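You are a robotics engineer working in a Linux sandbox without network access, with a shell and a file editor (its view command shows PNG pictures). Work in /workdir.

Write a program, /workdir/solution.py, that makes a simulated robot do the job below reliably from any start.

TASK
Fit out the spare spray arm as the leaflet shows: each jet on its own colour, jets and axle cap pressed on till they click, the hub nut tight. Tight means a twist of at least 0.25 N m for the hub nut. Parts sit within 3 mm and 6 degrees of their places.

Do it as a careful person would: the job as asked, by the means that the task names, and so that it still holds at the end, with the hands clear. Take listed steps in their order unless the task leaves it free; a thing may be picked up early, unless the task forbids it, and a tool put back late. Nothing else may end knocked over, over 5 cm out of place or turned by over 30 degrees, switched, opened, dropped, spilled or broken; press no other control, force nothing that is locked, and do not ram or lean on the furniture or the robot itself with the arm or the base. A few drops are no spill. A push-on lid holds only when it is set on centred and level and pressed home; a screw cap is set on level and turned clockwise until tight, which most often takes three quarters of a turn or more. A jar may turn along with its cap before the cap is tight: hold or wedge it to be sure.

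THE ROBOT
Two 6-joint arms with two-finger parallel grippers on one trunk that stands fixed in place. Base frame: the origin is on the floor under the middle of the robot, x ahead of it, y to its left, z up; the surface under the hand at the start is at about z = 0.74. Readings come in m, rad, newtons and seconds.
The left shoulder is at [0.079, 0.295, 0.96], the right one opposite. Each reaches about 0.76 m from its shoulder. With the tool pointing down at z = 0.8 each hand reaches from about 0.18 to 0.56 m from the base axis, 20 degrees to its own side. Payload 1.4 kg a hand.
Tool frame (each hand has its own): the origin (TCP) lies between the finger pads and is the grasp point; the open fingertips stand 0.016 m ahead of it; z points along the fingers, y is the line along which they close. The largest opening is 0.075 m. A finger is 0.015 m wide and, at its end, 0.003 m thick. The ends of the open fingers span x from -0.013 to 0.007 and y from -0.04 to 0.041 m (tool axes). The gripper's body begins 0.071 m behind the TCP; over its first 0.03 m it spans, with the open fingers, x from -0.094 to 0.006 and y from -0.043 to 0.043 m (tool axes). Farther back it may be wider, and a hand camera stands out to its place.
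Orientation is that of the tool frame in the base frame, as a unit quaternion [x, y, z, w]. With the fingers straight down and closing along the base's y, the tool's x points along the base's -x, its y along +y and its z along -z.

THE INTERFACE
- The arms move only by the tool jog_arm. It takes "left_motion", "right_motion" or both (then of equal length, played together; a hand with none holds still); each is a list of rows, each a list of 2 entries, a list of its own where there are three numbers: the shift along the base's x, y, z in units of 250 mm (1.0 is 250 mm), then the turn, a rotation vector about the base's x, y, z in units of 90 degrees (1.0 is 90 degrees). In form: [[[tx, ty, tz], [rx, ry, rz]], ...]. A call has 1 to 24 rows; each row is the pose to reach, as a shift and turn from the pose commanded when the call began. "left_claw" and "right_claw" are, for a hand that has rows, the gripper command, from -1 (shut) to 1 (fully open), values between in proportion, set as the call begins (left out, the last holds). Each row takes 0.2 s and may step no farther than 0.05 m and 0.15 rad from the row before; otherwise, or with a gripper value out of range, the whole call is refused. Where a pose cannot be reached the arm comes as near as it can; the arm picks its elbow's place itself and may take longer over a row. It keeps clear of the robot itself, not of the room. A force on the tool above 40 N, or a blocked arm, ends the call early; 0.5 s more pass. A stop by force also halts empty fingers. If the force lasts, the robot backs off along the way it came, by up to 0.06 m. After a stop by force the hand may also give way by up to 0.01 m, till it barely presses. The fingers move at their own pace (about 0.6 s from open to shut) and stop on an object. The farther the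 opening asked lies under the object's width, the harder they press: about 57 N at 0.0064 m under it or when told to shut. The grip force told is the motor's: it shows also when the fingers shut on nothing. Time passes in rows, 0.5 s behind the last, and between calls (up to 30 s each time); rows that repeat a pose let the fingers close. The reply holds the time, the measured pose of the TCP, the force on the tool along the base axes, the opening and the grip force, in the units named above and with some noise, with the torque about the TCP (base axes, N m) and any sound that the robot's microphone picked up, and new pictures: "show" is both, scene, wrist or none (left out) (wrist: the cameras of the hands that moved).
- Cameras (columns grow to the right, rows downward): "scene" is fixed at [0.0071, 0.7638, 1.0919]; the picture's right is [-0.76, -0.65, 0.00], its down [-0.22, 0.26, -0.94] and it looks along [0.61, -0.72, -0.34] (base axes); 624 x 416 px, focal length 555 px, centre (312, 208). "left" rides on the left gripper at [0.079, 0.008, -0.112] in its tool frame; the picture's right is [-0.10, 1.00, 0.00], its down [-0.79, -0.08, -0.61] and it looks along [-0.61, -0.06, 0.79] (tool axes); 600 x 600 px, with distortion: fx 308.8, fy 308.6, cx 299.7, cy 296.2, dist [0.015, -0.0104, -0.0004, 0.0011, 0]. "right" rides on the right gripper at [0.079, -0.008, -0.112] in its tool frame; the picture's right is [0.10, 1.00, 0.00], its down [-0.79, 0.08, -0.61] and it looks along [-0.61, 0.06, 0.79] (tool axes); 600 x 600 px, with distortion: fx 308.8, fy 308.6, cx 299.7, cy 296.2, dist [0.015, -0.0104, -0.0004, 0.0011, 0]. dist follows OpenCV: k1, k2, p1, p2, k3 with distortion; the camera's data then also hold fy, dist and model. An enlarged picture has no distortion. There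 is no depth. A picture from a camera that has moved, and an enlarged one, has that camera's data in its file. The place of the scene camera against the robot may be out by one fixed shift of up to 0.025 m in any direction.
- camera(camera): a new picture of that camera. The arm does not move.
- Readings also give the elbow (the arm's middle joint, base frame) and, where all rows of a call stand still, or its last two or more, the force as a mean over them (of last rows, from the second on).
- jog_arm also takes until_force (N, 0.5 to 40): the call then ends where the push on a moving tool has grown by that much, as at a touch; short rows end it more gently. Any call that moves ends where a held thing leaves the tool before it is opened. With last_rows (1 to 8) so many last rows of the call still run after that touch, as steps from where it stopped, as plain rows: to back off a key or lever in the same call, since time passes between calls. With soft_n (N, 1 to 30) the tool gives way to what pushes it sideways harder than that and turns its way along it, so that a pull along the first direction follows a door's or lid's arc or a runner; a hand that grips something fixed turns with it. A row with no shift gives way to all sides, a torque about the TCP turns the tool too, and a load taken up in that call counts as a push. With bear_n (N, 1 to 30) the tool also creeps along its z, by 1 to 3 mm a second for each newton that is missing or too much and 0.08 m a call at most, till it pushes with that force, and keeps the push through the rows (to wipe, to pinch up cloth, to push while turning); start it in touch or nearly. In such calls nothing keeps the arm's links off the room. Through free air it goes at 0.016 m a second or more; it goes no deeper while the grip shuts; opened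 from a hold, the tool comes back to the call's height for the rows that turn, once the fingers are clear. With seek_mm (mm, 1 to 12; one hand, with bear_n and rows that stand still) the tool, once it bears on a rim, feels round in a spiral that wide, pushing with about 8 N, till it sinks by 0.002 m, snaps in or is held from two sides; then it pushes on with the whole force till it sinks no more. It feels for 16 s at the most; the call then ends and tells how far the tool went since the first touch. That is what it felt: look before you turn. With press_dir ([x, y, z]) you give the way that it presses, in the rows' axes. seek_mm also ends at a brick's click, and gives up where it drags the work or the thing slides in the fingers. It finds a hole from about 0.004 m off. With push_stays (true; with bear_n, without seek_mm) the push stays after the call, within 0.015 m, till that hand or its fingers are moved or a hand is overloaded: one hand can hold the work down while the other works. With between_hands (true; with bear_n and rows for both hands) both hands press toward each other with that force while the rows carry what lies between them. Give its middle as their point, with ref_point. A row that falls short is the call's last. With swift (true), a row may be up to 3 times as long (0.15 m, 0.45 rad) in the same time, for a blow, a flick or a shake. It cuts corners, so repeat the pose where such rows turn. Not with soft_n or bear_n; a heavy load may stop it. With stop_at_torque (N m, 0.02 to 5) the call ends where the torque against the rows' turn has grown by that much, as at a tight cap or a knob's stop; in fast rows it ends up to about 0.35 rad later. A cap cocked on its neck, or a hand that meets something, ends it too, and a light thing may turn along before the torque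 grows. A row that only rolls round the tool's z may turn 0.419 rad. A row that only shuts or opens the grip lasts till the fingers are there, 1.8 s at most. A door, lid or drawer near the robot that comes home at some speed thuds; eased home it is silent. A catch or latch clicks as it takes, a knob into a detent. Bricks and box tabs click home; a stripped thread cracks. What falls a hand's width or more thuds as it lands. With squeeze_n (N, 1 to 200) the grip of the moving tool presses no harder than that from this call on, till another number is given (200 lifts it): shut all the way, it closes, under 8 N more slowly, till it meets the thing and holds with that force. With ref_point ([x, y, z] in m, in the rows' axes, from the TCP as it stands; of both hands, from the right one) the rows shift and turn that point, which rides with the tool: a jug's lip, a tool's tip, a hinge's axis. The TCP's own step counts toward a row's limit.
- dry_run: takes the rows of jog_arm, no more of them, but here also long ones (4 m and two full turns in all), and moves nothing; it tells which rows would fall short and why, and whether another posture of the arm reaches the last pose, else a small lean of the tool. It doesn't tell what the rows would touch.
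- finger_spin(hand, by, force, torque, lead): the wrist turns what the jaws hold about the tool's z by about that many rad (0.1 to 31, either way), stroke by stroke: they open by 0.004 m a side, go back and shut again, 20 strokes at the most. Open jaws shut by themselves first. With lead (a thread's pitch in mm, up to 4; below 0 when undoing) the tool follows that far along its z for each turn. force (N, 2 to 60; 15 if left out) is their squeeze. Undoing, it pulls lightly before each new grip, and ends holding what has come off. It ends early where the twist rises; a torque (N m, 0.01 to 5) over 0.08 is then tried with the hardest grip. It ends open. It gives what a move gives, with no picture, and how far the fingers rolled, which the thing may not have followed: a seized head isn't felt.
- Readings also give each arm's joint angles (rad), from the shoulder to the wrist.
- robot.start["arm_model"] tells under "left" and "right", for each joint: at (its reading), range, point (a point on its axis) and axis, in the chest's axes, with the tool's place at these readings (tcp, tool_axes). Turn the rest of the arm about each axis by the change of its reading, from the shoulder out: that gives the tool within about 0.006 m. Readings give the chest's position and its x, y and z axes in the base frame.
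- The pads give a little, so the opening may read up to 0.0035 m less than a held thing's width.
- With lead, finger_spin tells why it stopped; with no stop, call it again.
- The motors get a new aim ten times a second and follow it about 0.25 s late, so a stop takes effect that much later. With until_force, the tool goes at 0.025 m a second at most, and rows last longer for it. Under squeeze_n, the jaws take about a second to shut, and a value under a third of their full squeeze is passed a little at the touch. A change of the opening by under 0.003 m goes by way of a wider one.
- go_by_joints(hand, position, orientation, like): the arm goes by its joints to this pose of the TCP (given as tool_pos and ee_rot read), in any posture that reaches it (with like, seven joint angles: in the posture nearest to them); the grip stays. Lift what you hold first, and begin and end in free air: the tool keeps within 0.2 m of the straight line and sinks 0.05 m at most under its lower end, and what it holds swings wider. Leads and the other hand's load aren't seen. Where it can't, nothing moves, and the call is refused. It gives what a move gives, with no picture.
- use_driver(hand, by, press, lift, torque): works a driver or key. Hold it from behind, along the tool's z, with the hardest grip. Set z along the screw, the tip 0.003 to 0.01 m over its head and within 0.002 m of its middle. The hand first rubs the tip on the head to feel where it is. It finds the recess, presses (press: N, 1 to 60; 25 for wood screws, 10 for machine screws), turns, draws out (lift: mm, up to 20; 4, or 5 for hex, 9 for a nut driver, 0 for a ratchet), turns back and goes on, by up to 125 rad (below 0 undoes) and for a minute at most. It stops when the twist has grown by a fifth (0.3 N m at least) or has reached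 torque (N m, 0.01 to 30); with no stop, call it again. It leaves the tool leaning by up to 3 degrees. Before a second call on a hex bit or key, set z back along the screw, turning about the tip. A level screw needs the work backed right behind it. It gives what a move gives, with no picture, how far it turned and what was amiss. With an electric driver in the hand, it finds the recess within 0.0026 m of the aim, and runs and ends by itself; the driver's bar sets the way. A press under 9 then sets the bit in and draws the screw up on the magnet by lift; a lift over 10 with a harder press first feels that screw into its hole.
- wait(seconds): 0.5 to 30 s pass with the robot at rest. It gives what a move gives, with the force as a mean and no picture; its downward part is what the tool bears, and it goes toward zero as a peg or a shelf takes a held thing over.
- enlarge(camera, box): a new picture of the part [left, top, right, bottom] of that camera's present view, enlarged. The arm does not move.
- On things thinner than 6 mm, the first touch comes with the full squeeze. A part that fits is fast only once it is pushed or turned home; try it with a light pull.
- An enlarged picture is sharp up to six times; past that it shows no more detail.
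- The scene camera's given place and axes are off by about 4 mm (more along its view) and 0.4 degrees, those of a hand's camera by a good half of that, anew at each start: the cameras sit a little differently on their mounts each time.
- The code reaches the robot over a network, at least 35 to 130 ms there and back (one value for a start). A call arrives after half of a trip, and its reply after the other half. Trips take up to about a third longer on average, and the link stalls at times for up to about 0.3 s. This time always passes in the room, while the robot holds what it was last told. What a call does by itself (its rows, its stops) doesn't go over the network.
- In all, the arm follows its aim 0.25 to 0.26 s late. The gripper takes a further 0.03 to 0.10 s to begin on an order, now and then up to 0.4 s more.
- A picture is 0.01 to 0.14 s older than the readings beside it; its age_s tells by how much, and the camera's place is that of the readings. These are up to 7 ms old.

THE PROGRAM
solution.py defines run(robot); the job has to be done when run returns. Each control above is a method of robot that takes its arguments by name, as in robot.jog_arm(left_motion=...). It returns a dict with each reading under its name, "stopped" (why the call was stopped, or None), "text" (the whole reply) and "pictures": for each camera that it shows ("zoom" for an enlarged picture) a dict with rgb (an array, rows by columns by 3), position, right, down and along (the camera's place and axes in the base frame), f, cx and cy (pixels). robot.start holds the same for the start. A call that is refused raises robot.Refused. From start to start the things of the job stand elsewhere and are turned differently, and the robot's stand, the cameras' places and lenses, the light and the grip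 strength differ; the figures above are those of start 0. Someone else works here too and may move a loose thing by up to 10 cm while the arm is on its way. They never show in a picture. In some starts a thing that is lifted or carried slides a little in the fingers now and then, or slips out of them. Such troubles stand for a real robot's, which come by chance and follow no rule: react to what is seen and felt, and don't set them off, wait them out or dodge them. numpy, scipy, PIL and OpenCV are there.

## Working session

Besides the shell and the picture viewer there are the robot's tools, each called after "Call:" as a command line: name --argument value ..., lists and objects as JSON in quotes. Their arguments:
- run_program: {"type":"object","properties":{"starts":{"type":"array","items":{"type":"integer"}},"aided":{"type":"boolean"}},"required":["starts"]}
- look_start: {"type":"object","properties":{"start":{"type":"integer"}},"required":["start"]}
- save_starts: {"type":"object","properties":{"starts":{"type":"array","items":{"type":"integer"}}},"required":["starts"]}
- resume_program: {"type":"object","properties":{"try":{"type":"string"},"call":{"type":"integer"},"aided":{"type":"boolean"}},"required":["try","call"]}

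Start 0 reads:
clock: 0.0
left_tool_pos: [0.3289, 0.219, 0.9611]
left_ee_rot: [0.002, 1.0, -0.001, 0.002]
left_contact_force: [-0.5, 0.4, 0.2]
left_moment: [0.0, -0.03, -0.03]
left_finger_gap: 0.0749
left_grasp_force: 0.0
left_joint angles: [0.253, 0.194, 0.0, 1.688, 1.257, 1.571, 0.25]
left_elbow: [0.1289, 0.2819, 1.219]
right_tool_pos: [0.2707, -0.0438, 0.9612]
right_ee_rot: [-0.002, 1.0, 0.001, 0.003]
right_contact_force: [-1.6, 0.2, 0.1]
right_moment: [0.01, -0.03, 0.0]
right_finger_gap: 0.0749
right_grasp_force: 0.0
right_joint angles: [0.789, 0.339, 0.0, 1.501, 1.297, 1.573, 0.785]
right_elbow: [0.136, -0.2229, 1.2089]
chest position: [-0.0, 0.0001, 0.9601]
chest axes: [[1.0, 0.0, 0.0], [0.0, 1.0, 0.0], [0.0, 0.0, 1.0]]
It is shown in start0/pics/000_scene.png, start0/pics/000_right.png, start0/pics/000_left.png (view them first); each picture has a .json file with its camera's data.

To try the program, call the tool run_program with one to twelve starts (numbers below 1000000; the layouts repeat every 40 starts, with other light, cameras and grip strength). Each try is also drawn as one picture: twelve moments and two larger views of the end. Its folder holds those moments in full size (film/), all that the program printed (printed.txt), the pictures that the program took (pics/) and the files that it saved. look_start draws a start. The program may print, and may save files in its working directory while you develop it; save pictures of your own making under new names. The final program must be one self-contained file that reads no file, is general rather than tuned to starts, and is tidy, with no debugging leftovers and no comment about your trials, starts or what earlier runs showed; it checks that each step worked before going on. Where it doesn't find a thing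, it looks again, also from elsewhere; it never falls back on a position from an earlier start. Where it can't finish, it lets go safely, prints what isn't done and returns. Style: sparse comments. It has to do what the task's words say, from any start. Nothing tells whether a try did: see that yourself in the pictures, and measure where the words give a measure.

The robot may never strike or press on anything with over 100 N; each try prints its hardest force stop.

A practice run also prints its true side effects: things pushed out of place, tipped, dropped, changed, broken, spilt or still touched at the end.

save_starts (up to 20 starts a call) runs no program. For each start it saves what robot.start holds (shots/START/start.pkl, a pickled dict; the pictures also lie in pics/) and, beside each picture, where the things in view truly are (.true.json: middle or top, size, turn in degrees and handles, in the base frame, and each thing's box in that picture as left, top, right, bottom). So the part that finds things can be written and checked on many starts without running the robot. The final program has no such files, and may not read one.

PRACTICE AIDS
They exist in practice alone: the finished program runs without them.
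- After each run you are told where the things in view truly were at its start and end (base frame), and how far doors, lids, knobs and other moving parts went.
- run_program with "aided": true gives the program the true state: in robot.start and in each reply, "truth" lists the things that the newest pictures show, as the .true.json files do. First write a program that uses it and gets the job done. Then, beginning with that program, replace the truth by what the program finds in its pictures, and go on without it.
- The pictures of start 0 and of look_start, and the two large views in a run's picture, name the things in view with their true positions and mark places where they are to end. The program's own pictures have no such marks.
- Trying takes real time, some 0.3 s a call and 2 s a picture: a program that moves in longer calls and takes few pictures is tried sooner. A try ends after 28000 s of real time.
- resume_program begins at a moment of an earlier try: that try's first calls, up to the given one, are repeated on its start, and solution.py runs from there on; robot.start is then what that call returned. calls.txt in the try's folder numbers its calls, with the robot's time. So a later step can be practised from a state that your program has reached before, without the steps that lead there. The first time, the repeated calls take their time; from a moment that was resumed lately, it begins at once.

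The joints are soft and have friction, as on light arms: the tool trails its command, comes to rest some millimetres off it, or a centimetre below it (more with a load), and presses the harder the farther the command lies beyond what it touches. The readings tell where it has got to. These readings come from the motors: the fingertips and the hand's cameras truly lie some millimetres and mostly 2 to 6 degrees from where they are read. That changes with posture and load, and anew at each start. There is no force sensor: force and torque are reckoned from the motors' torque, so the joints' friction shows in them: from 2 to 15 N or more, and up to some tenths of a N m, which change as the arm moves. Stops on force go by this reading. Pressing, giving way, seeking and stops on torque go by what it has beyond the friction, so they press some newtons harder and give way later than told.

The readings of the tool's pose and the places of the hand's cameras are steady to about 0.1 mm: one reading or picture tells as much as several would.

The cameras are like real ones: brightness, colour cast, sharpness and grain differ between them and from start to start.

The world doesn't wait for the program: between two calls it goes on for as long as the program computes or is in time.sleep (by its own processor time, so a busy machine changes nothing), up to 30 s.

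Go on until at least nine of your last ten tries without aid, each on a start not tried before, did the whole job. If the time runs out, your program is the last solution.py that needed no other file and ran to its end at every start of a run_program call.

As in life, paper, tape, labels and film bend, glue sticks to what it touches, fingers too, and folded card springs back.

```bash
cd /workdir; ls -laR . | head -50; cat start0/pics/*.json; nproc; free -g; python3 -V
```

```text
.:
total 16
drwxr-xr-x  4 agent agent 4096 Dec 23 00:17 .
drwxr-xr-x 22 root  root  4096 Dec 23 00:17 ..
drwxr-xr-x  2 agent agent 4096 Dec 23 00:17 pics
drwxr-xr-x  3 agent agent 4096 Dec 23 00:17 start0

./pics:
total 8
drwxr-xr-x 2 agent agent 4096 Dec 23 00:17 .
drwxr-xr-x 4 agent agent 4096 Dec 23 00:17 ..

./start0:
total 12
drwxr-xr-x 3 agent agent 4096 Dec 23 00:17 .
drwxr-xr-x 4 agent agent 4096 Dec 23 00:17 ..
drwxr-xr-x 2 agent agent 4096 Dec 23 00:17 pics

./start0/pics:
total 1488
drwxr-xr-x 2 agent agent   4096 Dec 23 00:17 .
drwxr-xr-x 3 agent agent   4096 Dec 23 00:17 ..
-rw-r--r-- 1 agent agent    278 Jan  1  1970 000_left.json
-rw-r--r-- 1 agent agent 522310 Jan  1  1970 000_left.png
-rw-r--r-- 1 agent agent    277 Jan  1  1970 000_right.json
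-rw-r--r-- 1 agent agent 528708 Jan  1  1970 000_right.png
-rw-r--r-- 1 agent agent    197 Jan  1  1970 000_scene.json
-rw-r--r-- 1 agent agent 442805 Jan  1  1970 000_scene.png
{"position": [0.2486, 0.2273, 1.0723], "right": [0.1019, 0.9948, -0.0008], "down": [0.7843, -0.0799, 0.6153], "along": [0.6121, -0.0633, -0.7883], "f": 308.8, "cx": 299.7, "cy": 296.2, "fy": 308.6, "dist": [0.015, -0.0104, -0.0004, 0.0011, 0], "model": "radial", "age_s": 0.024}{"position": [0.1904, -0.0527, 1.0721], "right": [-0.1016, 0.9948, 0.0019], "down": [0.7831, 0.0788, 0.6168], "along": [0.6135, 0.0641, -0.7871], "f": 308.8, "cx": 299.7, "cy": 296.2, "fy": 308.6, "dist": [0.015, -0.0104, -0.0004, 0.0011, 0], "model": "radial", "age_s": 0.036}{"position": [0.0071, 0.7638, 1.0919], "right": [-0.7604, -0.6495, 0.0], "down": [-0.218, 0.2552, -0.942], "along": [0.6118, -0.7163, -0.3357], "f": 555.1, "cx": 312.0, "cy": 208.0, "age_s": 0.022}2
               total        used        free      shared  buff/cache   available
Mem:               3           0           3           0           0           3
Swap:              0           0           0
Python 3.13.15
```

View /workdir/start0/pics/000_scene.png

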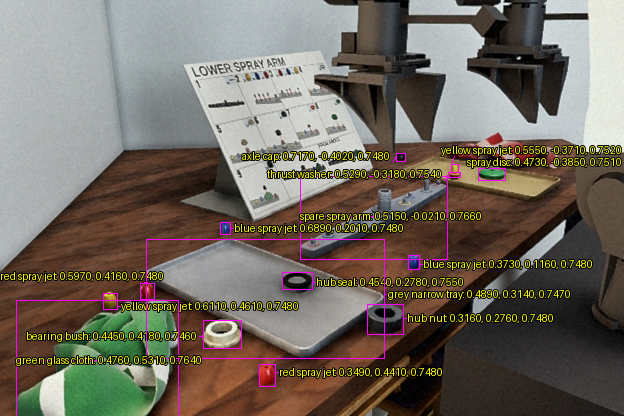

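View /workdir/start0/pics/000_right.png

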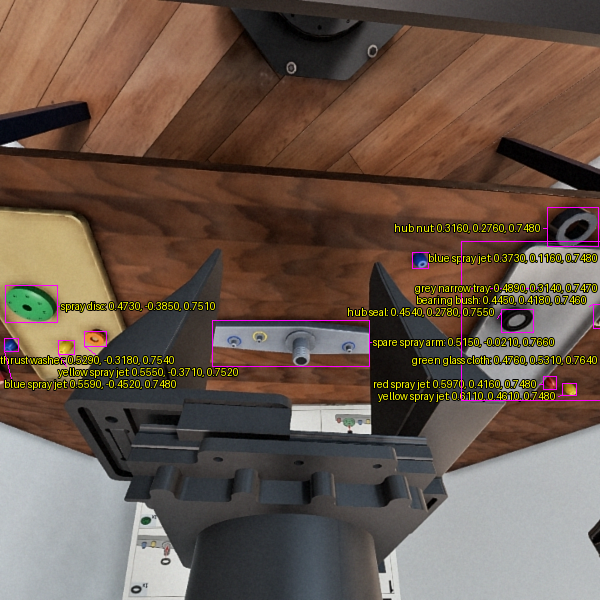

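View /workdir/start0/pics/000_left.png

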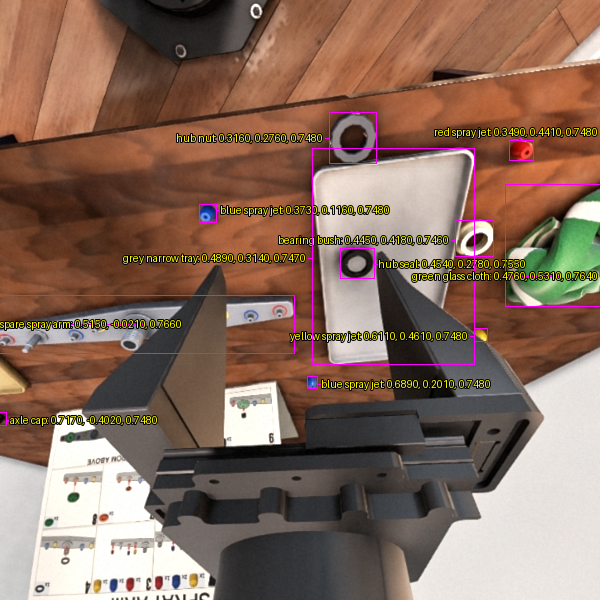

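Call:
save_starts --starts '[0,1,2,3,4,5,6,7,8,9,10,11,12,13,14,15,16,17,18,19]'

```text
shots/0: start.pkl, pics/000_scene.true.json, pics/000_right.true.json, pics/000_left.true.json
shots/1: start.pkl, pics/000_scene.true.json, pics/000_right.true.json, pics/000_left.true.json
shots/2: start.pkl, pics/000_scene.true.json, pics/000_right.true.json, pics/000_left.true.json
shots/3: start.pkl, pics/000_scene.true.json, pics/000_right.true.json, pics/000_left.true.json
shots/4: start.pkl, pics/000_scene.true.json, pics/000_right.true.json, pics/000_left.true.json
shots/5: start.pkl, pics/000_scene.true.json, pics/000_right.true.json, pics/000_left.true.json
shots/6: start.pkl, pics/000_scene.true.json, pics/000_right.true.json, pics/000_left.true.json
shots/7: start.pkl, pics/000_scene.true.json, pics/000_right.true.json, pics/000_left.true.json
shots/8: start.pkl, pics/000_scene.true.json, pics/000_right.true.json, pics/000_left.true.json
shots/9: start.pkl, pics/000_scene.true.json, pics/000_right.true.json, pics/000_left.true.json
shots/10: start.pkl, pics/000_scene.true.json, pics/000_right.true.json, pics/000_left.true.json
shots/11: start.pkl, pics/000_scene.true.json, pics/000_right.true.json, pics/000_left.true.json
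shots/12: start.pkl, pics/000_scene.true.json, pics/000_right.true.json, pics/000_left.true.json
shots/13: start.pkl, pics/000_scene.true.json, pics/000_right.true.json, pics/000_left.true.json
shots/14: start.pkl, pics/000_scene.true.json, pics/000_right.true.json, pics/000_left.true.json
shots/15: start.pkl, pics/000_scene.true.json, pics/000_right.true.json, pics/000_left.true.json
shots/16: start.pkl, pics/000_scene.true.json, pics/000_right.true.json, pics/000_left.true.json
shots/17: start.pkl, pics/000_scene.true.json, pics/000_right.true.json, pics/000_left.true.json
shots/18: start.pkl, pics/000_scene.true.json, pics/000_right.true.json, pics/000_left.true.json
shots/19: start.pkl, pics/000_scene.true.json, pics/000_right.true.json, pics/000_left.true.json
```

```bash
cd /workdir; ls -R shots/0 pics | head -40; cat shots/0/*.true.json shots/0/pics/*.true.json 2>/dev/null | head -150
```

```text
pics:

shots/0:
pics
start.pkl

shots/0/pics:
000_left.json
000_left.png
000_left.true.json
000_right.json
000_right.png
000_right.true.json
000_scene.json
000_scene.png
000_scene.true.json
{"time_s": 0.0, "things": [{"name": "spare spray arm", "centre": [0.515, -0.021, 0.766], "size": [0.426, 0.058, 0.053], "yaw": -90.0, "tilt": 0, "foot_top_z": [0.74, 0.793], "box": [-5, 295, 294, 353]}, {"name": "hub seal", "centre": [0.454, 0.278, 0.755], "size": [0.04, 0.04, 0.006], "yaw": -90.0, "tilt": 0, "foot_top_z": [0.752, 0.758], "box": [340, 248, 374, 278]}, {"name": "bearing bush", "centre": [0.445, 0.418, 0.746], "size": [0.044, 0.044, 0.012], "yaw": 110.0, "tilt": 0, "foot_top_z": [0.74, 0.752], "box": [455, 220, 493, 256]}, {"name": "thrust washer", "centre": [0.529, -0.318, 0.754], "size": [0.026, 0.026, 0.005], "yaw": -90.0, "tilt": 0, "foot_top_z": [0.752, 0.757]}, {"name":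 "spray disc", "centre": [0.473, -0.385, 0.751], "size": [0.056, 0.056, 0.014], "yaw": 158.0, "tilt": 0, "foot_top_z": [0.744, 0.758]}, {"name": "red spray jet", "centre": [0.349, 0.441, 0.748], "size": [0.016, 0.016, 0.016], "yaw": -112.0, "tilt": 0, "foot_top_z": [0.74, 0.756], "box": [509, 140, 533, 160]}, {"name": "blue spray jet", "centre": [0.373, 0.116, 0.748], "size": [0.016, 0.016, 0.016], "yaw": -106.0, "tilt": 0, "foot_top_z": [0.74, 0.756], "box": [199, 204, 216, 222]}, {"name": "yellow spray jet", "centre": [0.555, -0.371, 0.752], "size": [0.016, 0.016, 0.016], "yaw": -134.0, "tilt": 0, "foot_top_z": [0.744, 0.76]}, {"name": "blue spray jet", "centre": [0.689, 0.201, 0.748], "size": [0.016, 0.016, 0.016], "yaw": 95.0, "tilt": 0, "foot_top_z": [0.74, 0.756], "box": [307, 376, 317, 388]}, {"name": "yellow spray jet", "centre": [0.611, 0.461, 0.748], "size": [0.016, 0.016, 0.016], "yaw": -176.0, "tilt": 0, "foot_top_z": [0.74, 0.756], "box": [474, 328, 487, 341]}, {"name": "blue spray jet", "centre": [0.559, -0.452, 0.748], "size": [0.016, 0.016, 0.016], "yaw": 83.0, "tilt": 0, "foot_top_z": [0.74, 0.756]}, {"name": "red spray jet", "centre": [0.597, 0.416, 0.748], "size": [0.016, 0.016, 0.016], "yaw": 123.0, "tilt": 0, "foot_top_z": [0.74, 0.756]}, {"name": "hub nut", "centre": [0.316, 0.276, 0.748], "size": [0.042, 0.042, 0.017], "yaw": -131.0, "tilt": 0, "foot_top_z": [0.74, 0.757], "box": [329, 112, 376, 163]}, {"name": "axle cap", "centre": [0.717, -0.402, 0.748], "size": [0.022, 0.022, 0.015], "yaw": 147.0, "tilt": 0, "foot_top_z": [0.74, 0.755], "box": [-10, 412, 6, 425]}, {"name": "grey narrow tray", "centre": [0.489, 0.314, 0.747], "size": [0.16, 0.3, 0.015], "yaw": -90.0, "tilt": 0, "foot_top_z": [0.74, 0.755], "box": [312, 148, 474, 364]}, {"name": "green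 glass cloth", "centre": [0.476, 0.531, 0.764], "corners": [[0.487, 0.459, 0.779], [0.546, 0.495, 0.751], [0.449, 0.642, 0.741], [0.391, 0.55, 0.751]], "top_z": 0.798, "own_corners": [[0.521, 0.575, 0.743], [0.487, 0.47, 0.741], [0.533, 0.487, 0.773], [0.449, 0.642, 0.741]], "lies_open": 0.2, "box": [505, 184, 612, 306]}]}{"time_s": 0.0, "things": [{"name": "spare spray arm", "centre": [0.515, -0.021, 0.766], "size": [0.426, 0.058, 0.053], "yaw": -90.0, "tilt": 0, "foot_top_z": [0.74, 0.793], "box": [212, 320, 369, 366]}, {"name": "hub seal", "centre": [0.454, 0.278, 0.755], "size": [0.04, 0.04, 0.006], "yaw": -90.0, "tilt": 0, "foot_top_z": [0.752, 0.758], "box": [501, 309, 533, 332]}, {"name": "bearing bush", "centre": [0.445, 0.418, 0.746], "size": [0.044, 0.044, 0.012], "yaw": 110.0, "tilt": 0, "foot_top_z": [0.74, 0.752], "box": [593, 304, 612, 328]}, {"name": "thrust washer", "centre": [0.529, -0.318, 0.754], "size": [0.026, 0.026, 0.005], "yaw": -90.0, "tilt": 0, "foot_top_z": [0.752, 0.757], "box": [84, 331, 106, 346]}, {"name": "spray disc", "centre": [0.473, -0.385, 0.751], "size": [0.056, 0.056, 0.014], "yaw": 158.0, "tilt": 0, "foot_top_z": [0.744, 0.758], "box": [5, 285, 57, 322]}, {"name": "red spray jet", "centre": [0.349, 0.441, 0.748], "size": [0.016, 0.016, 0.016], "yaw": -112.0, "tilt": 0, "foot_top_z": [0.74, 0.756]}, {"name": "blue spray jet", "centre": [0.373, 0.116, 0.748], "size": [0.016, 0.016, 0.016], "yaw": -106.0, "tilt": 0, "foot_top_z": [0.74, 0.756], "box": [412, 252, 428, 268]}, {"name": "yellow spray jet", "centre": [0.555, -0.371, 0.752], "size": [0.016, 0.016, 0.016], "yaw": -134.0, "tilt": 0, "foot_top_z": [0.744, 0.76], "box": [58, 340, 74, 354]}, {"name": "blue spray jet", "centre": [0.689, 0.201, 0.748], "size": [0.016, 0.016, 0.016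], "yaw": 95.0, "tilt": 0, "foot_top_z": [0.74, 0.756]}, {"name": "yellow spray jet", "centre": [0.611, 0.461, 0.748], "size": [0.016, 0.016, 0.016], "yaw": -176.0, "tilt": 0, "foot_top_z": [0.74, 0.756], "box": [562, 383, 576, 395]}, {"name": "blue spray jet", "centre": [0.559, -0.452, 0.748], "size": [0.016, 0.016, 0.016], "yaw": 83.0, "tilt": 0, "foot_top_z": [0.74, 0.756], "box": [4, 338, 18, 351]}, {"name": "red spray jet", "centre": [0.597, 0.416, 0.748], "size": [0.016, 0.016, 0.016], "yaw": 123.0, "tilt": 0, "foot_top_z": [0.74, 0.756], "box": [543, 376, 556, 389]}, {"name": "hub nut", "centre": [0.316, 0.276, 0.748], "size": [0.042, 0.042, 0.017], "yaw": -131.0, "tilt": 0, "foot_top_z": [0.74, 0.757], "box": [547, 207, 598, 246]}, {"name": "axle cap", "centre": [0.717, -0.402, 0.748], "size": [0.022, 0.022, 0.015], "yaw": 147.0, "tilt": 0, "foot_top_z": [0.74, 0.755]}, {"name": "grey narrow tray", "centre": [0.489, 0.314, 0.747], "size": [0.16, 0.3, 0.015], "yaw": -90.0, "tilt": 0, "foot_top_z": [0.74, 0.755], "box": [461, 241, 612, 400]}, {"name": "green glass cloth", "centre": [0.476, 0.531, 0.764], "corners": [[0.487, 0.459, 0.779], [0.546, 0.495, 0.751], [0.449, 0.642, 0.741], [0.391, 0.55, 0.751]], "top_z": 0.798, "own_corners": [[0.521, 0.575, 0.743], [0.487, 0.47, 0.741], [0.533, 0.487, 0.773], [0.449, 0.642, 0.741]], "lies_open": 0.2, "box": [607, 351, 612, 366]}]}{"time_s": 0.0, "things": [{"name": "spare spray arm", "centre": [0.515, -0.021, 0.766], "size": [0.426, 0.058, 0.053], "yaw": -90.0, "tilt": 0, "foot_top_z": [0.74, 0.793], "box": [300, 176, 447, 259]}, {"name": "hub seal", "centre": [0.454, 0.278, 0.755], "size": [0.04, 0.04, 0.006], "yaw": -90.0, "tilt": 0, "foot_top_z": [0.752, 0.758], "box": [282, 272, 312, 289]}, {"name": "bearing bush",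 "centre": [0.445, 0.418, 0.746], "size": [0.044, 0.044, 0.012], "yaw": 110.0, "tilt": 0, "foot_top_z": [0.74, 0.752], "box": [203, 320, 241, 348]}, {"name": "thrust washer", "centre": [0.529, -0.318, 0.754], "size": [0.026, 0.026, 0.005], "yaw": -90.0, "tilt": 0, "foot_top_z": [0.752, 0.757], "box": [448, 172, 460, 177]}, {"name": "spray disc", "centre": [0.473, -0.385, 0.751], "size": [0.056, 0.056, 0.014], "yaw": 158.0, "tilt": 0, "foot_top_z": [0.744, 0.758], "box": [478, 168, 505, 180]}, {"name": "red spray jet", "centre": [0.349, 0.441, 0.748], "size": [0.016, 0.016, 0.016], "yaw": -112.0, "tilt": 0, "foot_top_z": [0.74, 0.756], "box": [259, 364, 275, 386]}, {"name": "blue spray jet", "centre": [0.373, 0.116, 0.748], "size": [0.016, 0.016, 0.016], "yaw": -106.0, "tilt": 0, "foot_top_z": [0.74, 0.756], "box": [408, 255, 419, 269]}, {"name": "yellow spray jet", "centre": [0.555, -0.371, 0.752], "size": [0.016, 0.016, 0.016], "yaw": -134.0, "tilt": 0, "foot_top_z": [0.744, 0.76], "box": [451, 164, 458, 172]}, {"name": "blue spray jet", "centre": [0.689, 0.201, 0.748], "size": [0.016, 0.016, 0.016], "yaw": 95.0, "tilt": 0, "foot_top_z": [0.74, 0.756], "box": [220, 222, 230, 234]}, {"name": "yellow spray jet", "centre": [0.611, 0.461, 0.748], "size": [0.016, 0.016, 0.016], "yaw": -176.0, "tilt": 0, "foot_top_z": [0.74, 0.756], "box": [103, 293, 117, 309]}, {"name": "blue spray jet", "centre": [0.559, -0.452, 0.748], "size": [0.016, 0.016, 0.016], "yaw": 83.0, "tilt": 0, "foot_top_z": [0.74, 0.756]}, {"name": "red spray jet", "centre": [0.597, 0.416, 0.748], "size": [0.016, 0.016, 0.016], "yaw": 123.0, "tilt": 0, "foot_top_z": [0.74, 0.756], "box": [140, 283, 154, 299]}, {"name": "hub nut", "centre": [0.316, 0.276, 0.748], "size": [0.042, 0.042, 0.017], "yaw": -131.0, "tilt":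 0, "foot_top_z": [0.74, 0.757], "box": [367, 304, 403, 334]}, {"name": "axle cap", "centre": [0.717, -0.402, 0.748], "size": [0.022, 0.022, 0.015], "yaw": 147.0, "tilt": 0, "foot_top_z": [0.74, 0.755], "box": [396, 153, 405, 161]}, {"name": "grey narrow tray", "centre": [0.489, 0.314, 0.747], "size": [0.16, 0.3, 0.015], "yaw": -90.0, "tilt": 0, "foot_top_z": [0.74, 0.755], "box": [146, 239, 384, 358]}, {"name": "green glass cloth", "centre": [0.476, 0.531, 0.764], "corners": [[0.487, 0.459, 0.779], [0.546, 0.495, 0.751], [0.449, 0.642, 0.741], [0.391, 0.55, 0.751]], "top_z": 0.798, "own_corners": [[0.521, 0.575, 0.743], [0.487, 0.47, 0.741], [0.533, 0.487, 0.773], [0.449, 0.642, 0.741]], "lies_open": 0.2, "box": [16, 300, 178, 416]}]}
```

```bash
cd /workdir; cat > /tmp/a.py <<'E'
import pickle, numpy as np
d=pickle.load(open('shots/0/start.pkl','rb'))
for k,v in d.items():
    if k=='pictures':
        for c,p in v.items(): print(c,{a:(b if a!='rgb' else b.shape) for a,b in p.items()})
    else: print(k,':',v)
E
python3 /tmp/a.py; pip list 2>/dev/null; which gcc g++ cc
```

```text
stopped : None
text : clock: 0.0
left_tool_pos: [0.3289, 0.219, 0.9611]
left_ee_rot: [0.002, 1.0, -0.001, 0.002]
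left_contact_force: [-0.5, 0.4, 0.2]
left_moment: [0.0, -0.03, -0.03]
left_finger_gap: 0.0749
left_grasp_force: 0.0
left_joint angles: [0.253, 0.194, 0.0, 1.688, 1.257, 1.571, 0.25]
left_elbow: [0.1289, 0.2819, 1.219]
right_tool_pos: [0.2707, -0.0438, 0.9612]
right_ee_rot: [-0.002, 1.0, 0.001, 0.003]
right_contact_force: [-1.6, 0.2, 0.1]
right_moment: [0.01, -0.03, 0.0]
right_finger_gap: 0.0749
right_grasp_force: 0.0
right_joint angles: [0.789, 0.339, 0.0, 1.501, 1.297, 1.573, 0.785]
right_elbow: [0.136, -0.2229, 1.2089]
chest position: [-0.0, 0.0001, 0.9601]
chest axes: [[1.0, 0.0, 0.0], [0.0, 1.0, 0.0], [0.0, 0.0, 1.0]]
clock : 0.0
left_tool_pos : [0.3289, 0.219, 0.9611]
left_ee_rot : [0.002, 1.0, -0.001, 0.002]
left_contact_force : [-0.5, 0.4, 0.2]
left_moment : [0.0, -0.03, -0.03]
left_finger_gap : 0.0749
left_grasp_force : 0.0
left_joint angles : [0.253, 0.194, 0.0, 1.688, 1.257, 1.571, 0.25]
left_elbow : [0.1289, 0.2819, 1.219]
right_tool_pos : [0.2707, -0.0438, 0.9612]
right_ee_rot : [-0.002, 1.0, 0.001, 0.003]
right_contact_force : [-1.6, 0.2, 0.1]
right_moment : [0.01, -0.03, 0.0]
right_finger_gap : 0.0749
right_grasp_force : 0.0
right_joint angles : [0.789, 0.339, 0.0, 1.501, 1.297, 1.573, 0.785]
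right_elbow : [0.136, -0.2229, 1.2089]
chest position : [-0.0, 0.0001, 0.9601]
chest axes : [[1.0, 0.0, 0.0], [0.0, 1.0, 0.0], [0.0, 0.0, 1.0]]
scene {'position': array([0.0071, 0.7638, 1.0919]), 'right': array([-0.7604, -0.6495,  0.    ]), 'down': array([-0.218 ,  0.2552, -0.942 ]), 'along': array([ 0.6118, -0.7163, -0.3357]), 'f': 555.1, 'cx': 312.0, 'cy': 208.0, 'age_s': 0.022, 'rgb': (416, 624, 3)}
right {'position': array([ 0.1904, -0.0527,  1.0721]), 'right': array([-0.1016,  0.9948,  0.0019]), 'down': array([0.7831, 0.0788, 0.6168]), 'along': array([ 0.6135,  0.0641, -0.7871]), 'f': 308.8, 'cx': 299.7, 'cy': 296.2, 'fy': 308.6, 'dist': array([ 0.015 , -0.0104, -0.0004,  0.0011,  0.    ]), 'model': 'radial', 'age_s': 0.036, 'rgb': (600, 600, 3)}
left {'position': array([0.2486, 0.2273, 1.0723]), 'right': array([ 1.019e-01,  9.948e-01, -8.000e-04]), 'down': array([ 0.7843, -0.0799,  0.6153]), 'along': array([ 0.6121, -0.0633, -0.7883]), 'f': 308.8, 'cx': 299.7, 'cy': 296.2, 'fy': 308.6, 'dist': array([ 0.015 , -0.0104, -0.0004,  0.0011,  0.    ]), 'model': 'radial', 'age_s': 0.024, 'rgb': (600, 600, 3)}
arm_model : {'left': {'at': [0.25307, 0.19373, 0.0, 1.68756, 1.25699, 1.57045, 0.24888], 'range': [[-2.58309, 3.01942], [-1.53589, 2.05949], [0.0, 0.0], [0.03491, 3.05433], [-1.53589, 1.53589], [0.03491, 3.10669], [-2.05949, 2.05949]], 'point': [[0.06, 0.3, -0.0409], [0.0794, 0.295, 0.0], [0.0794, 0.295, 0.0], [0.1286, 0.2822, 0.2591], [0.3722, 0.2193, 0.2413], [0.4106, 0.2093, 0.1674], [0.3725, 0.2192, 0.132]], 'axis': [[0.0, 0.0, -1.0], [0.2504, 0.9682, 0.0], [0.0, 0.0, 0.0], [0.2504, 0.9682, 0.0], [0.2504, 0.9682, 0.0], [0.9682, -0.2503, 0.0031], [-0.003, 0.0011, 1.0]], 'slides': [False, False, False, False, False, False, False], 'tcp': [0.3289, 0.2192, 0.0009], 'tool_axes':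 [[-1.0, 0.0041, -0.003], [0.0041, 1.0, -0.001], [0.003, -0.0011, -1.0]]}, 'right': {'at': [0.78941, 0.33947, 0.0, 1.50081, 1.29643, 1.57237, 0.78505], 'range': [[-2.58309, 3.01942], [-1.53589, 2.05949], [0.0, 0.0], [0.03491, 3.05433], [-1.53589, 1.53589], [0.03491, 3.10669], [-2.05949, 2.05949]], 'point': [[0.06, -0.3, -0.0409], [0.0741, -0.2858, 0.0], [0.0741, -0.2858, 0.0], [0.136, -0.2234, 0.2489], [0.3135, -0.0444, 0.2416], [0.3416, -0.0161, 0.1678], [0.314, -0.0441, 0.1323]], 'axis': [[0.0, 0.0, 1.0], [-0.71, 0.7042, 0.0], [0.0, 0.0, 0.0], [-0.71, 0.7042, 0.0], [-0.71, 0.7042, 0.0], [-0.7042, -0.71, -0.0049], [0.0046, 0.0024, -1.0]], 'slides': [False, False, False, False, False, False, False], 'tcp': [0.2706, -0.0439, 0.0011], 'tool_axes': [[-1.0, -0.0043, -0.0046], [-0.0043, 1.0, 0.0024], [0.0046, 0.0024, -1.0]]}}which: no gcc in (/usr/local/sbin:/usr/local/bin:/usr/sbin:/usr/bin:/sbin:/bin)
which: no g++ in (/usr/local/sbin:/usr/local/bin:/usr/sbin:/usr/bin:/sbin:/bin)
which: no cc in (/usr/local/sbin:/usr/local/bin:/usr/sbin:/usr/bin:/sbin:/bin)
```

Call:
save_starts --starts '[20,21,22,23,24,25,26,27,28,29,30,31,32,33,34,35,36,37,38,39]'

```text
shots/20: start.pkl, pics/000_scene.true.json, pics/000_right.true.json, pics/000_left.true.json
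shots/21: start.pkl, pics/000_scene.true.json, pics/000_right.true.json, pics/000_left.true.json
shots/22: start.pkl, pics/000_scene.true.json, pics/000_right.true.json, pics/000_left.true.json
shots/23: start.pkl, pics/000_scene.true.json, pics/000_right.true.json, pics/000_left.true.json
shots/24: start.pkl, pics/000_scene.true.json, pics/000_right.true.json, pics/000_left.true.json
shots/25: start.pkl, pics/000_scene.true.json, pics/000_right.true.json, pics/000_left.true.json
shots/26: start.pkl, pics/000_scene.true.json, pics/000_right.true.json, pics/000_left.true.json
shots/27: start.pkl, pics/000_scene.true.json, pics/000_right.true.json, pics/000_left.true.json
shots/28: start.pkl, pics/000_scene.true.json, pics/000_right.true.json, pics/000_left.true.json
shots/29: start.pkl, pics/000_scene.true.json, pics/000_right.true.json, pics/000_left.true.json
shots/30: start.pkl, pics/000_scene.true.json, pics/000_right.true.json, pics/000_left.true.json
shots/31: start.pkl, pics/000_scene.true.json, pics/000_right.true.json, pics/000_left.true.json
shots/32: start.pkl, pics/000_scene.true.json, pics/000_right.true.json, pics/000_left.true.json
shots/33: start.pkl, pics/000_scene.true.json, pics/000_right.true.json, pics/000_left.true.json
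shots/34: start.pkl, pics/000_scene.true.json, pics/000_right.true.json, pics/000_left.true.json
shots/35: start.pkl, pics/000_scene.true.json, pics/000_right.true.json, pics/000_left.true.json
shots/36: start.pkl, pics/000_scene.true.json, pics/000_right.true.json, pics/000_left.true.json
shots/37: start.pkl, pics/000_scene.true.json, pics/000_right.true.json, pics/000_left.true.json
shots/38: start.pkl, pics/000_scene.true.json, pics/000_right.true.json, pics/000_left.true.json
shots/39: start.pkl, pics/000_scene.true.json, pics/000_right.true.json, pics/000_left.true.json
```

```bash
cd /workdir; python3 -c "
import cv2, scipy, numpy, PIL; print(cv2.__version__, scipy.__version__, numpy.__version__, PIL.__version__)
import pkgutil; print([m.name for m in pkgutil.iter_modules() if 'site-packages' in str(m.module_finder)])"
cat > solution.py <<'E'
import numpy as np
from PIL import Image
def run(robot):
    r = robot.enlarge(camera="scene", box=[170,40,380,230])
    p=r["pictures"]["zoom"]
    print({k:(v if k!='rgb' else v.shape) for k,v in p.items()})
    print(r['text'])
    r = robot.enlarge(camera="scene", box=[180,45,285,130])
    r = robot.enlarge(camera="scene", box=[260,45,365,130])
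    r = robot.enlarge(camera="scene", box=[200,110,305,220])
    r = robot.enlarge(camera="scene", box=[270,100,375,200])
    r = robot.enlarge(camera="scene", box=[290,160,460,270])
    r = robot.enlarge(camera="left", box=[0,200,300,400])
    r = robot.enlarge(camera="left", box=[30,400,230,600])
    p=r["pictures"]["zoom"]
    print({k:(v if k!='rgb' else v.shape) for k,v in p.items()})
    print(r['text'])
E
```

```text
4.12.0 1.16.1 2.3.5 12.3.0
['OpenGL', 'PIL', 'absl', 'etils', 'fsspec', 'glfw', 'importlib_resources', 'mujoco', 'numpy', 'scipy', 'typing_extensions', 'zipp']
```

Call:
run_program --starts '[0]' --aided true

```text
start 0: the program ran to its end; ended at 1 s after 8 calls; force stops 0; side effects: none; picture: runs/003_start0/film.png
truly, at the start (base frame, m): spare spray arm middle [0.515, -0.021, 0.766], turned -90.0 degrees; hub seal middle [0.454, 0.278, 0.755], turned -90.0 degrees; bearing bush middle [0.445, 0.418, 0.746], turned 110.0 degrees; thrust washer middle [0.529, -0.318, 0.754], turned -90.0 degrees; spray disc middle [0.473, -0.385, 0.751], turned 158.0 degrees; red spray jet middle [0.349, 0.441, 0.748], turned -112.0 degrees; blue spray jet middle [0.373, 0.116, 0.748], turned -106.0 degrees; yellow spray jet middle [0.555, -0.371, 0.752], turned -134.0 degrees; blue spray jet middle [0.689, 0.201, 0.748], turned 95.0 degrees; yellow spray jet middle [0.611, 0.461, 0.748], turned -176.0 degrees; blue spray jet middle [0.559, -0.452, 0.748], turned 83.0 degrees; red spray jet middle [0.597, 0.416, 0.748], turned 123.0 degrees; hub nut middle [0.316, 0.276, 0.748], turned -131.0 degrees; axle cap middle [0.717, -0.402, 0.748], turned 147.0 degrees; grey narrow tray middle [0.489, 0.314, 0.747], turned -90.0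 degrees; green glass cloth middle [0.476, 0.531, 0.764], its own corners [[0.521, 0.575, 0.743], [0.487, 0.47, 0.741], [0.533, 0.487, 0.773], [0.449, 0.642, 0.741]], 20% lying open
truly, at the end (base frame, m): spare spray arm middle [0.515, -0.021, 0.766], turned -90.0 degrees; hub seal middle [0.454, 0.278, 0.755], turned -90.0 degrees; bearing bush middle [0.445, 0.418, 0.746], turned 110.0 degrees; thrust washer middle [0.529, -0.318, 0.754], turned -90.0 degrees; spray disc middle [0.473, -0.385, 0.751], turned 158.0 degrees; red spray jet middle [0.349, 0.441, 0.748], turned -112.0 degrees; blue spray jet middle [0.373, 0.116, 0.748], turned -106.0 degrees; yellow spray jet middle [0.555, -0.371, 0.752], turned -134.0 degrees; blue spray jet middle [0.689, 0.201, 0.748], turned 95.0 degrees; yellow spray jet middle [0.611, 0.461, 0.748], turned -176.0 degrees; blue spray jet middle [0.559, -0.452, 0.748], turned 83.0 degrees; red spray jet middle [0.597, 0.416, 0.748], turned 123.0 degrees; hub nut middle [0.316, 0.276, 0.748], turned -131.0 degrees; axle cap middle [0.717, -0.402, 0.748], turned 147.0 degrees; grey narrow tray middle [0.489, 0.314, 0.747], turned -90.0 degrees; green glass cloth middle [0.476, 0.531, 0.764], its own corners [[0.521, 0.575, 0.743], [0.487, 0.47, 0.741], [0.533, 0.487, 0.773], [0.449, 0.642, 0.741]], 20% lying open
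{'position': array([0.0071, 0.7638, 1.0919]), 'right': array([-0.7604, -0.6495,  0.    ]), 'down': array([-0.218 ,  0.2552, -0.942 ]), 'along': array([ 0.6118, -0.7163, -0.3357]), 'f': 1215.4, 'cx': 393.0, 'cy': 367.8, 'age_s': 0.035, 'rgb': (416, 624, 3)}
2.19 times; it has an f, cx and cy of its own
{'position': array([0.2486, 0.2272, 1.0723]), 'right': array([ 1.022e-01,  9.948e-01, -9.000e-04]), 'down': array([ 0.7842, -0.0801,  0.6154]), 'along': array([ 0.6121, -0.0635, -0.7882]), 'f': 911.6, 'cx': 805.0, 'cy': -306.1, 'age_s': 0.024, 'rgb': (600, 600, 3)}
2.95 times; it has an f, cx and cy of its own
```

```bash
cd /workdir; ls -R runs/003_start0; cat runs/003_start0/calls.txt
```

```text
runs/003_start0:
calls.txt
film
film.png
pics
printed.txt
solution.py

runs/003_start0/film:
00_0s.png
01_0s.png
02_0s.png
03_0s.png
04_0s.png
05_0s.png
06_1s.png
07_1s.png
08_1s.png
09_1s.png
10_1s.png
11_1s.png

runs/003_start0/pics:
000_left.json
000_left.png
000_right.json
000_right.png
000_scene.json
000_scene.png
001_zoom.json
001_zoom.png
002_zoom.json
002_zoom.png
003_zoom.json
003_zoom.png
004_zoom.json
004_zoom.png
005_zoom.json
005_zoom.png
006_zoom.json
006_zoom.png
007_zoom.json
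007_zoom.png
008_zoom.json
008_zoom.png
1 0.1 s enlarge
2 0.2 s enlarge
3 0.2 s enlarge
4 0.3 s enlarge
5 0.4 s enlarge
6 0.5 s enlarge
7 0.6 s enlarge
8 0.7 s enlarge
```

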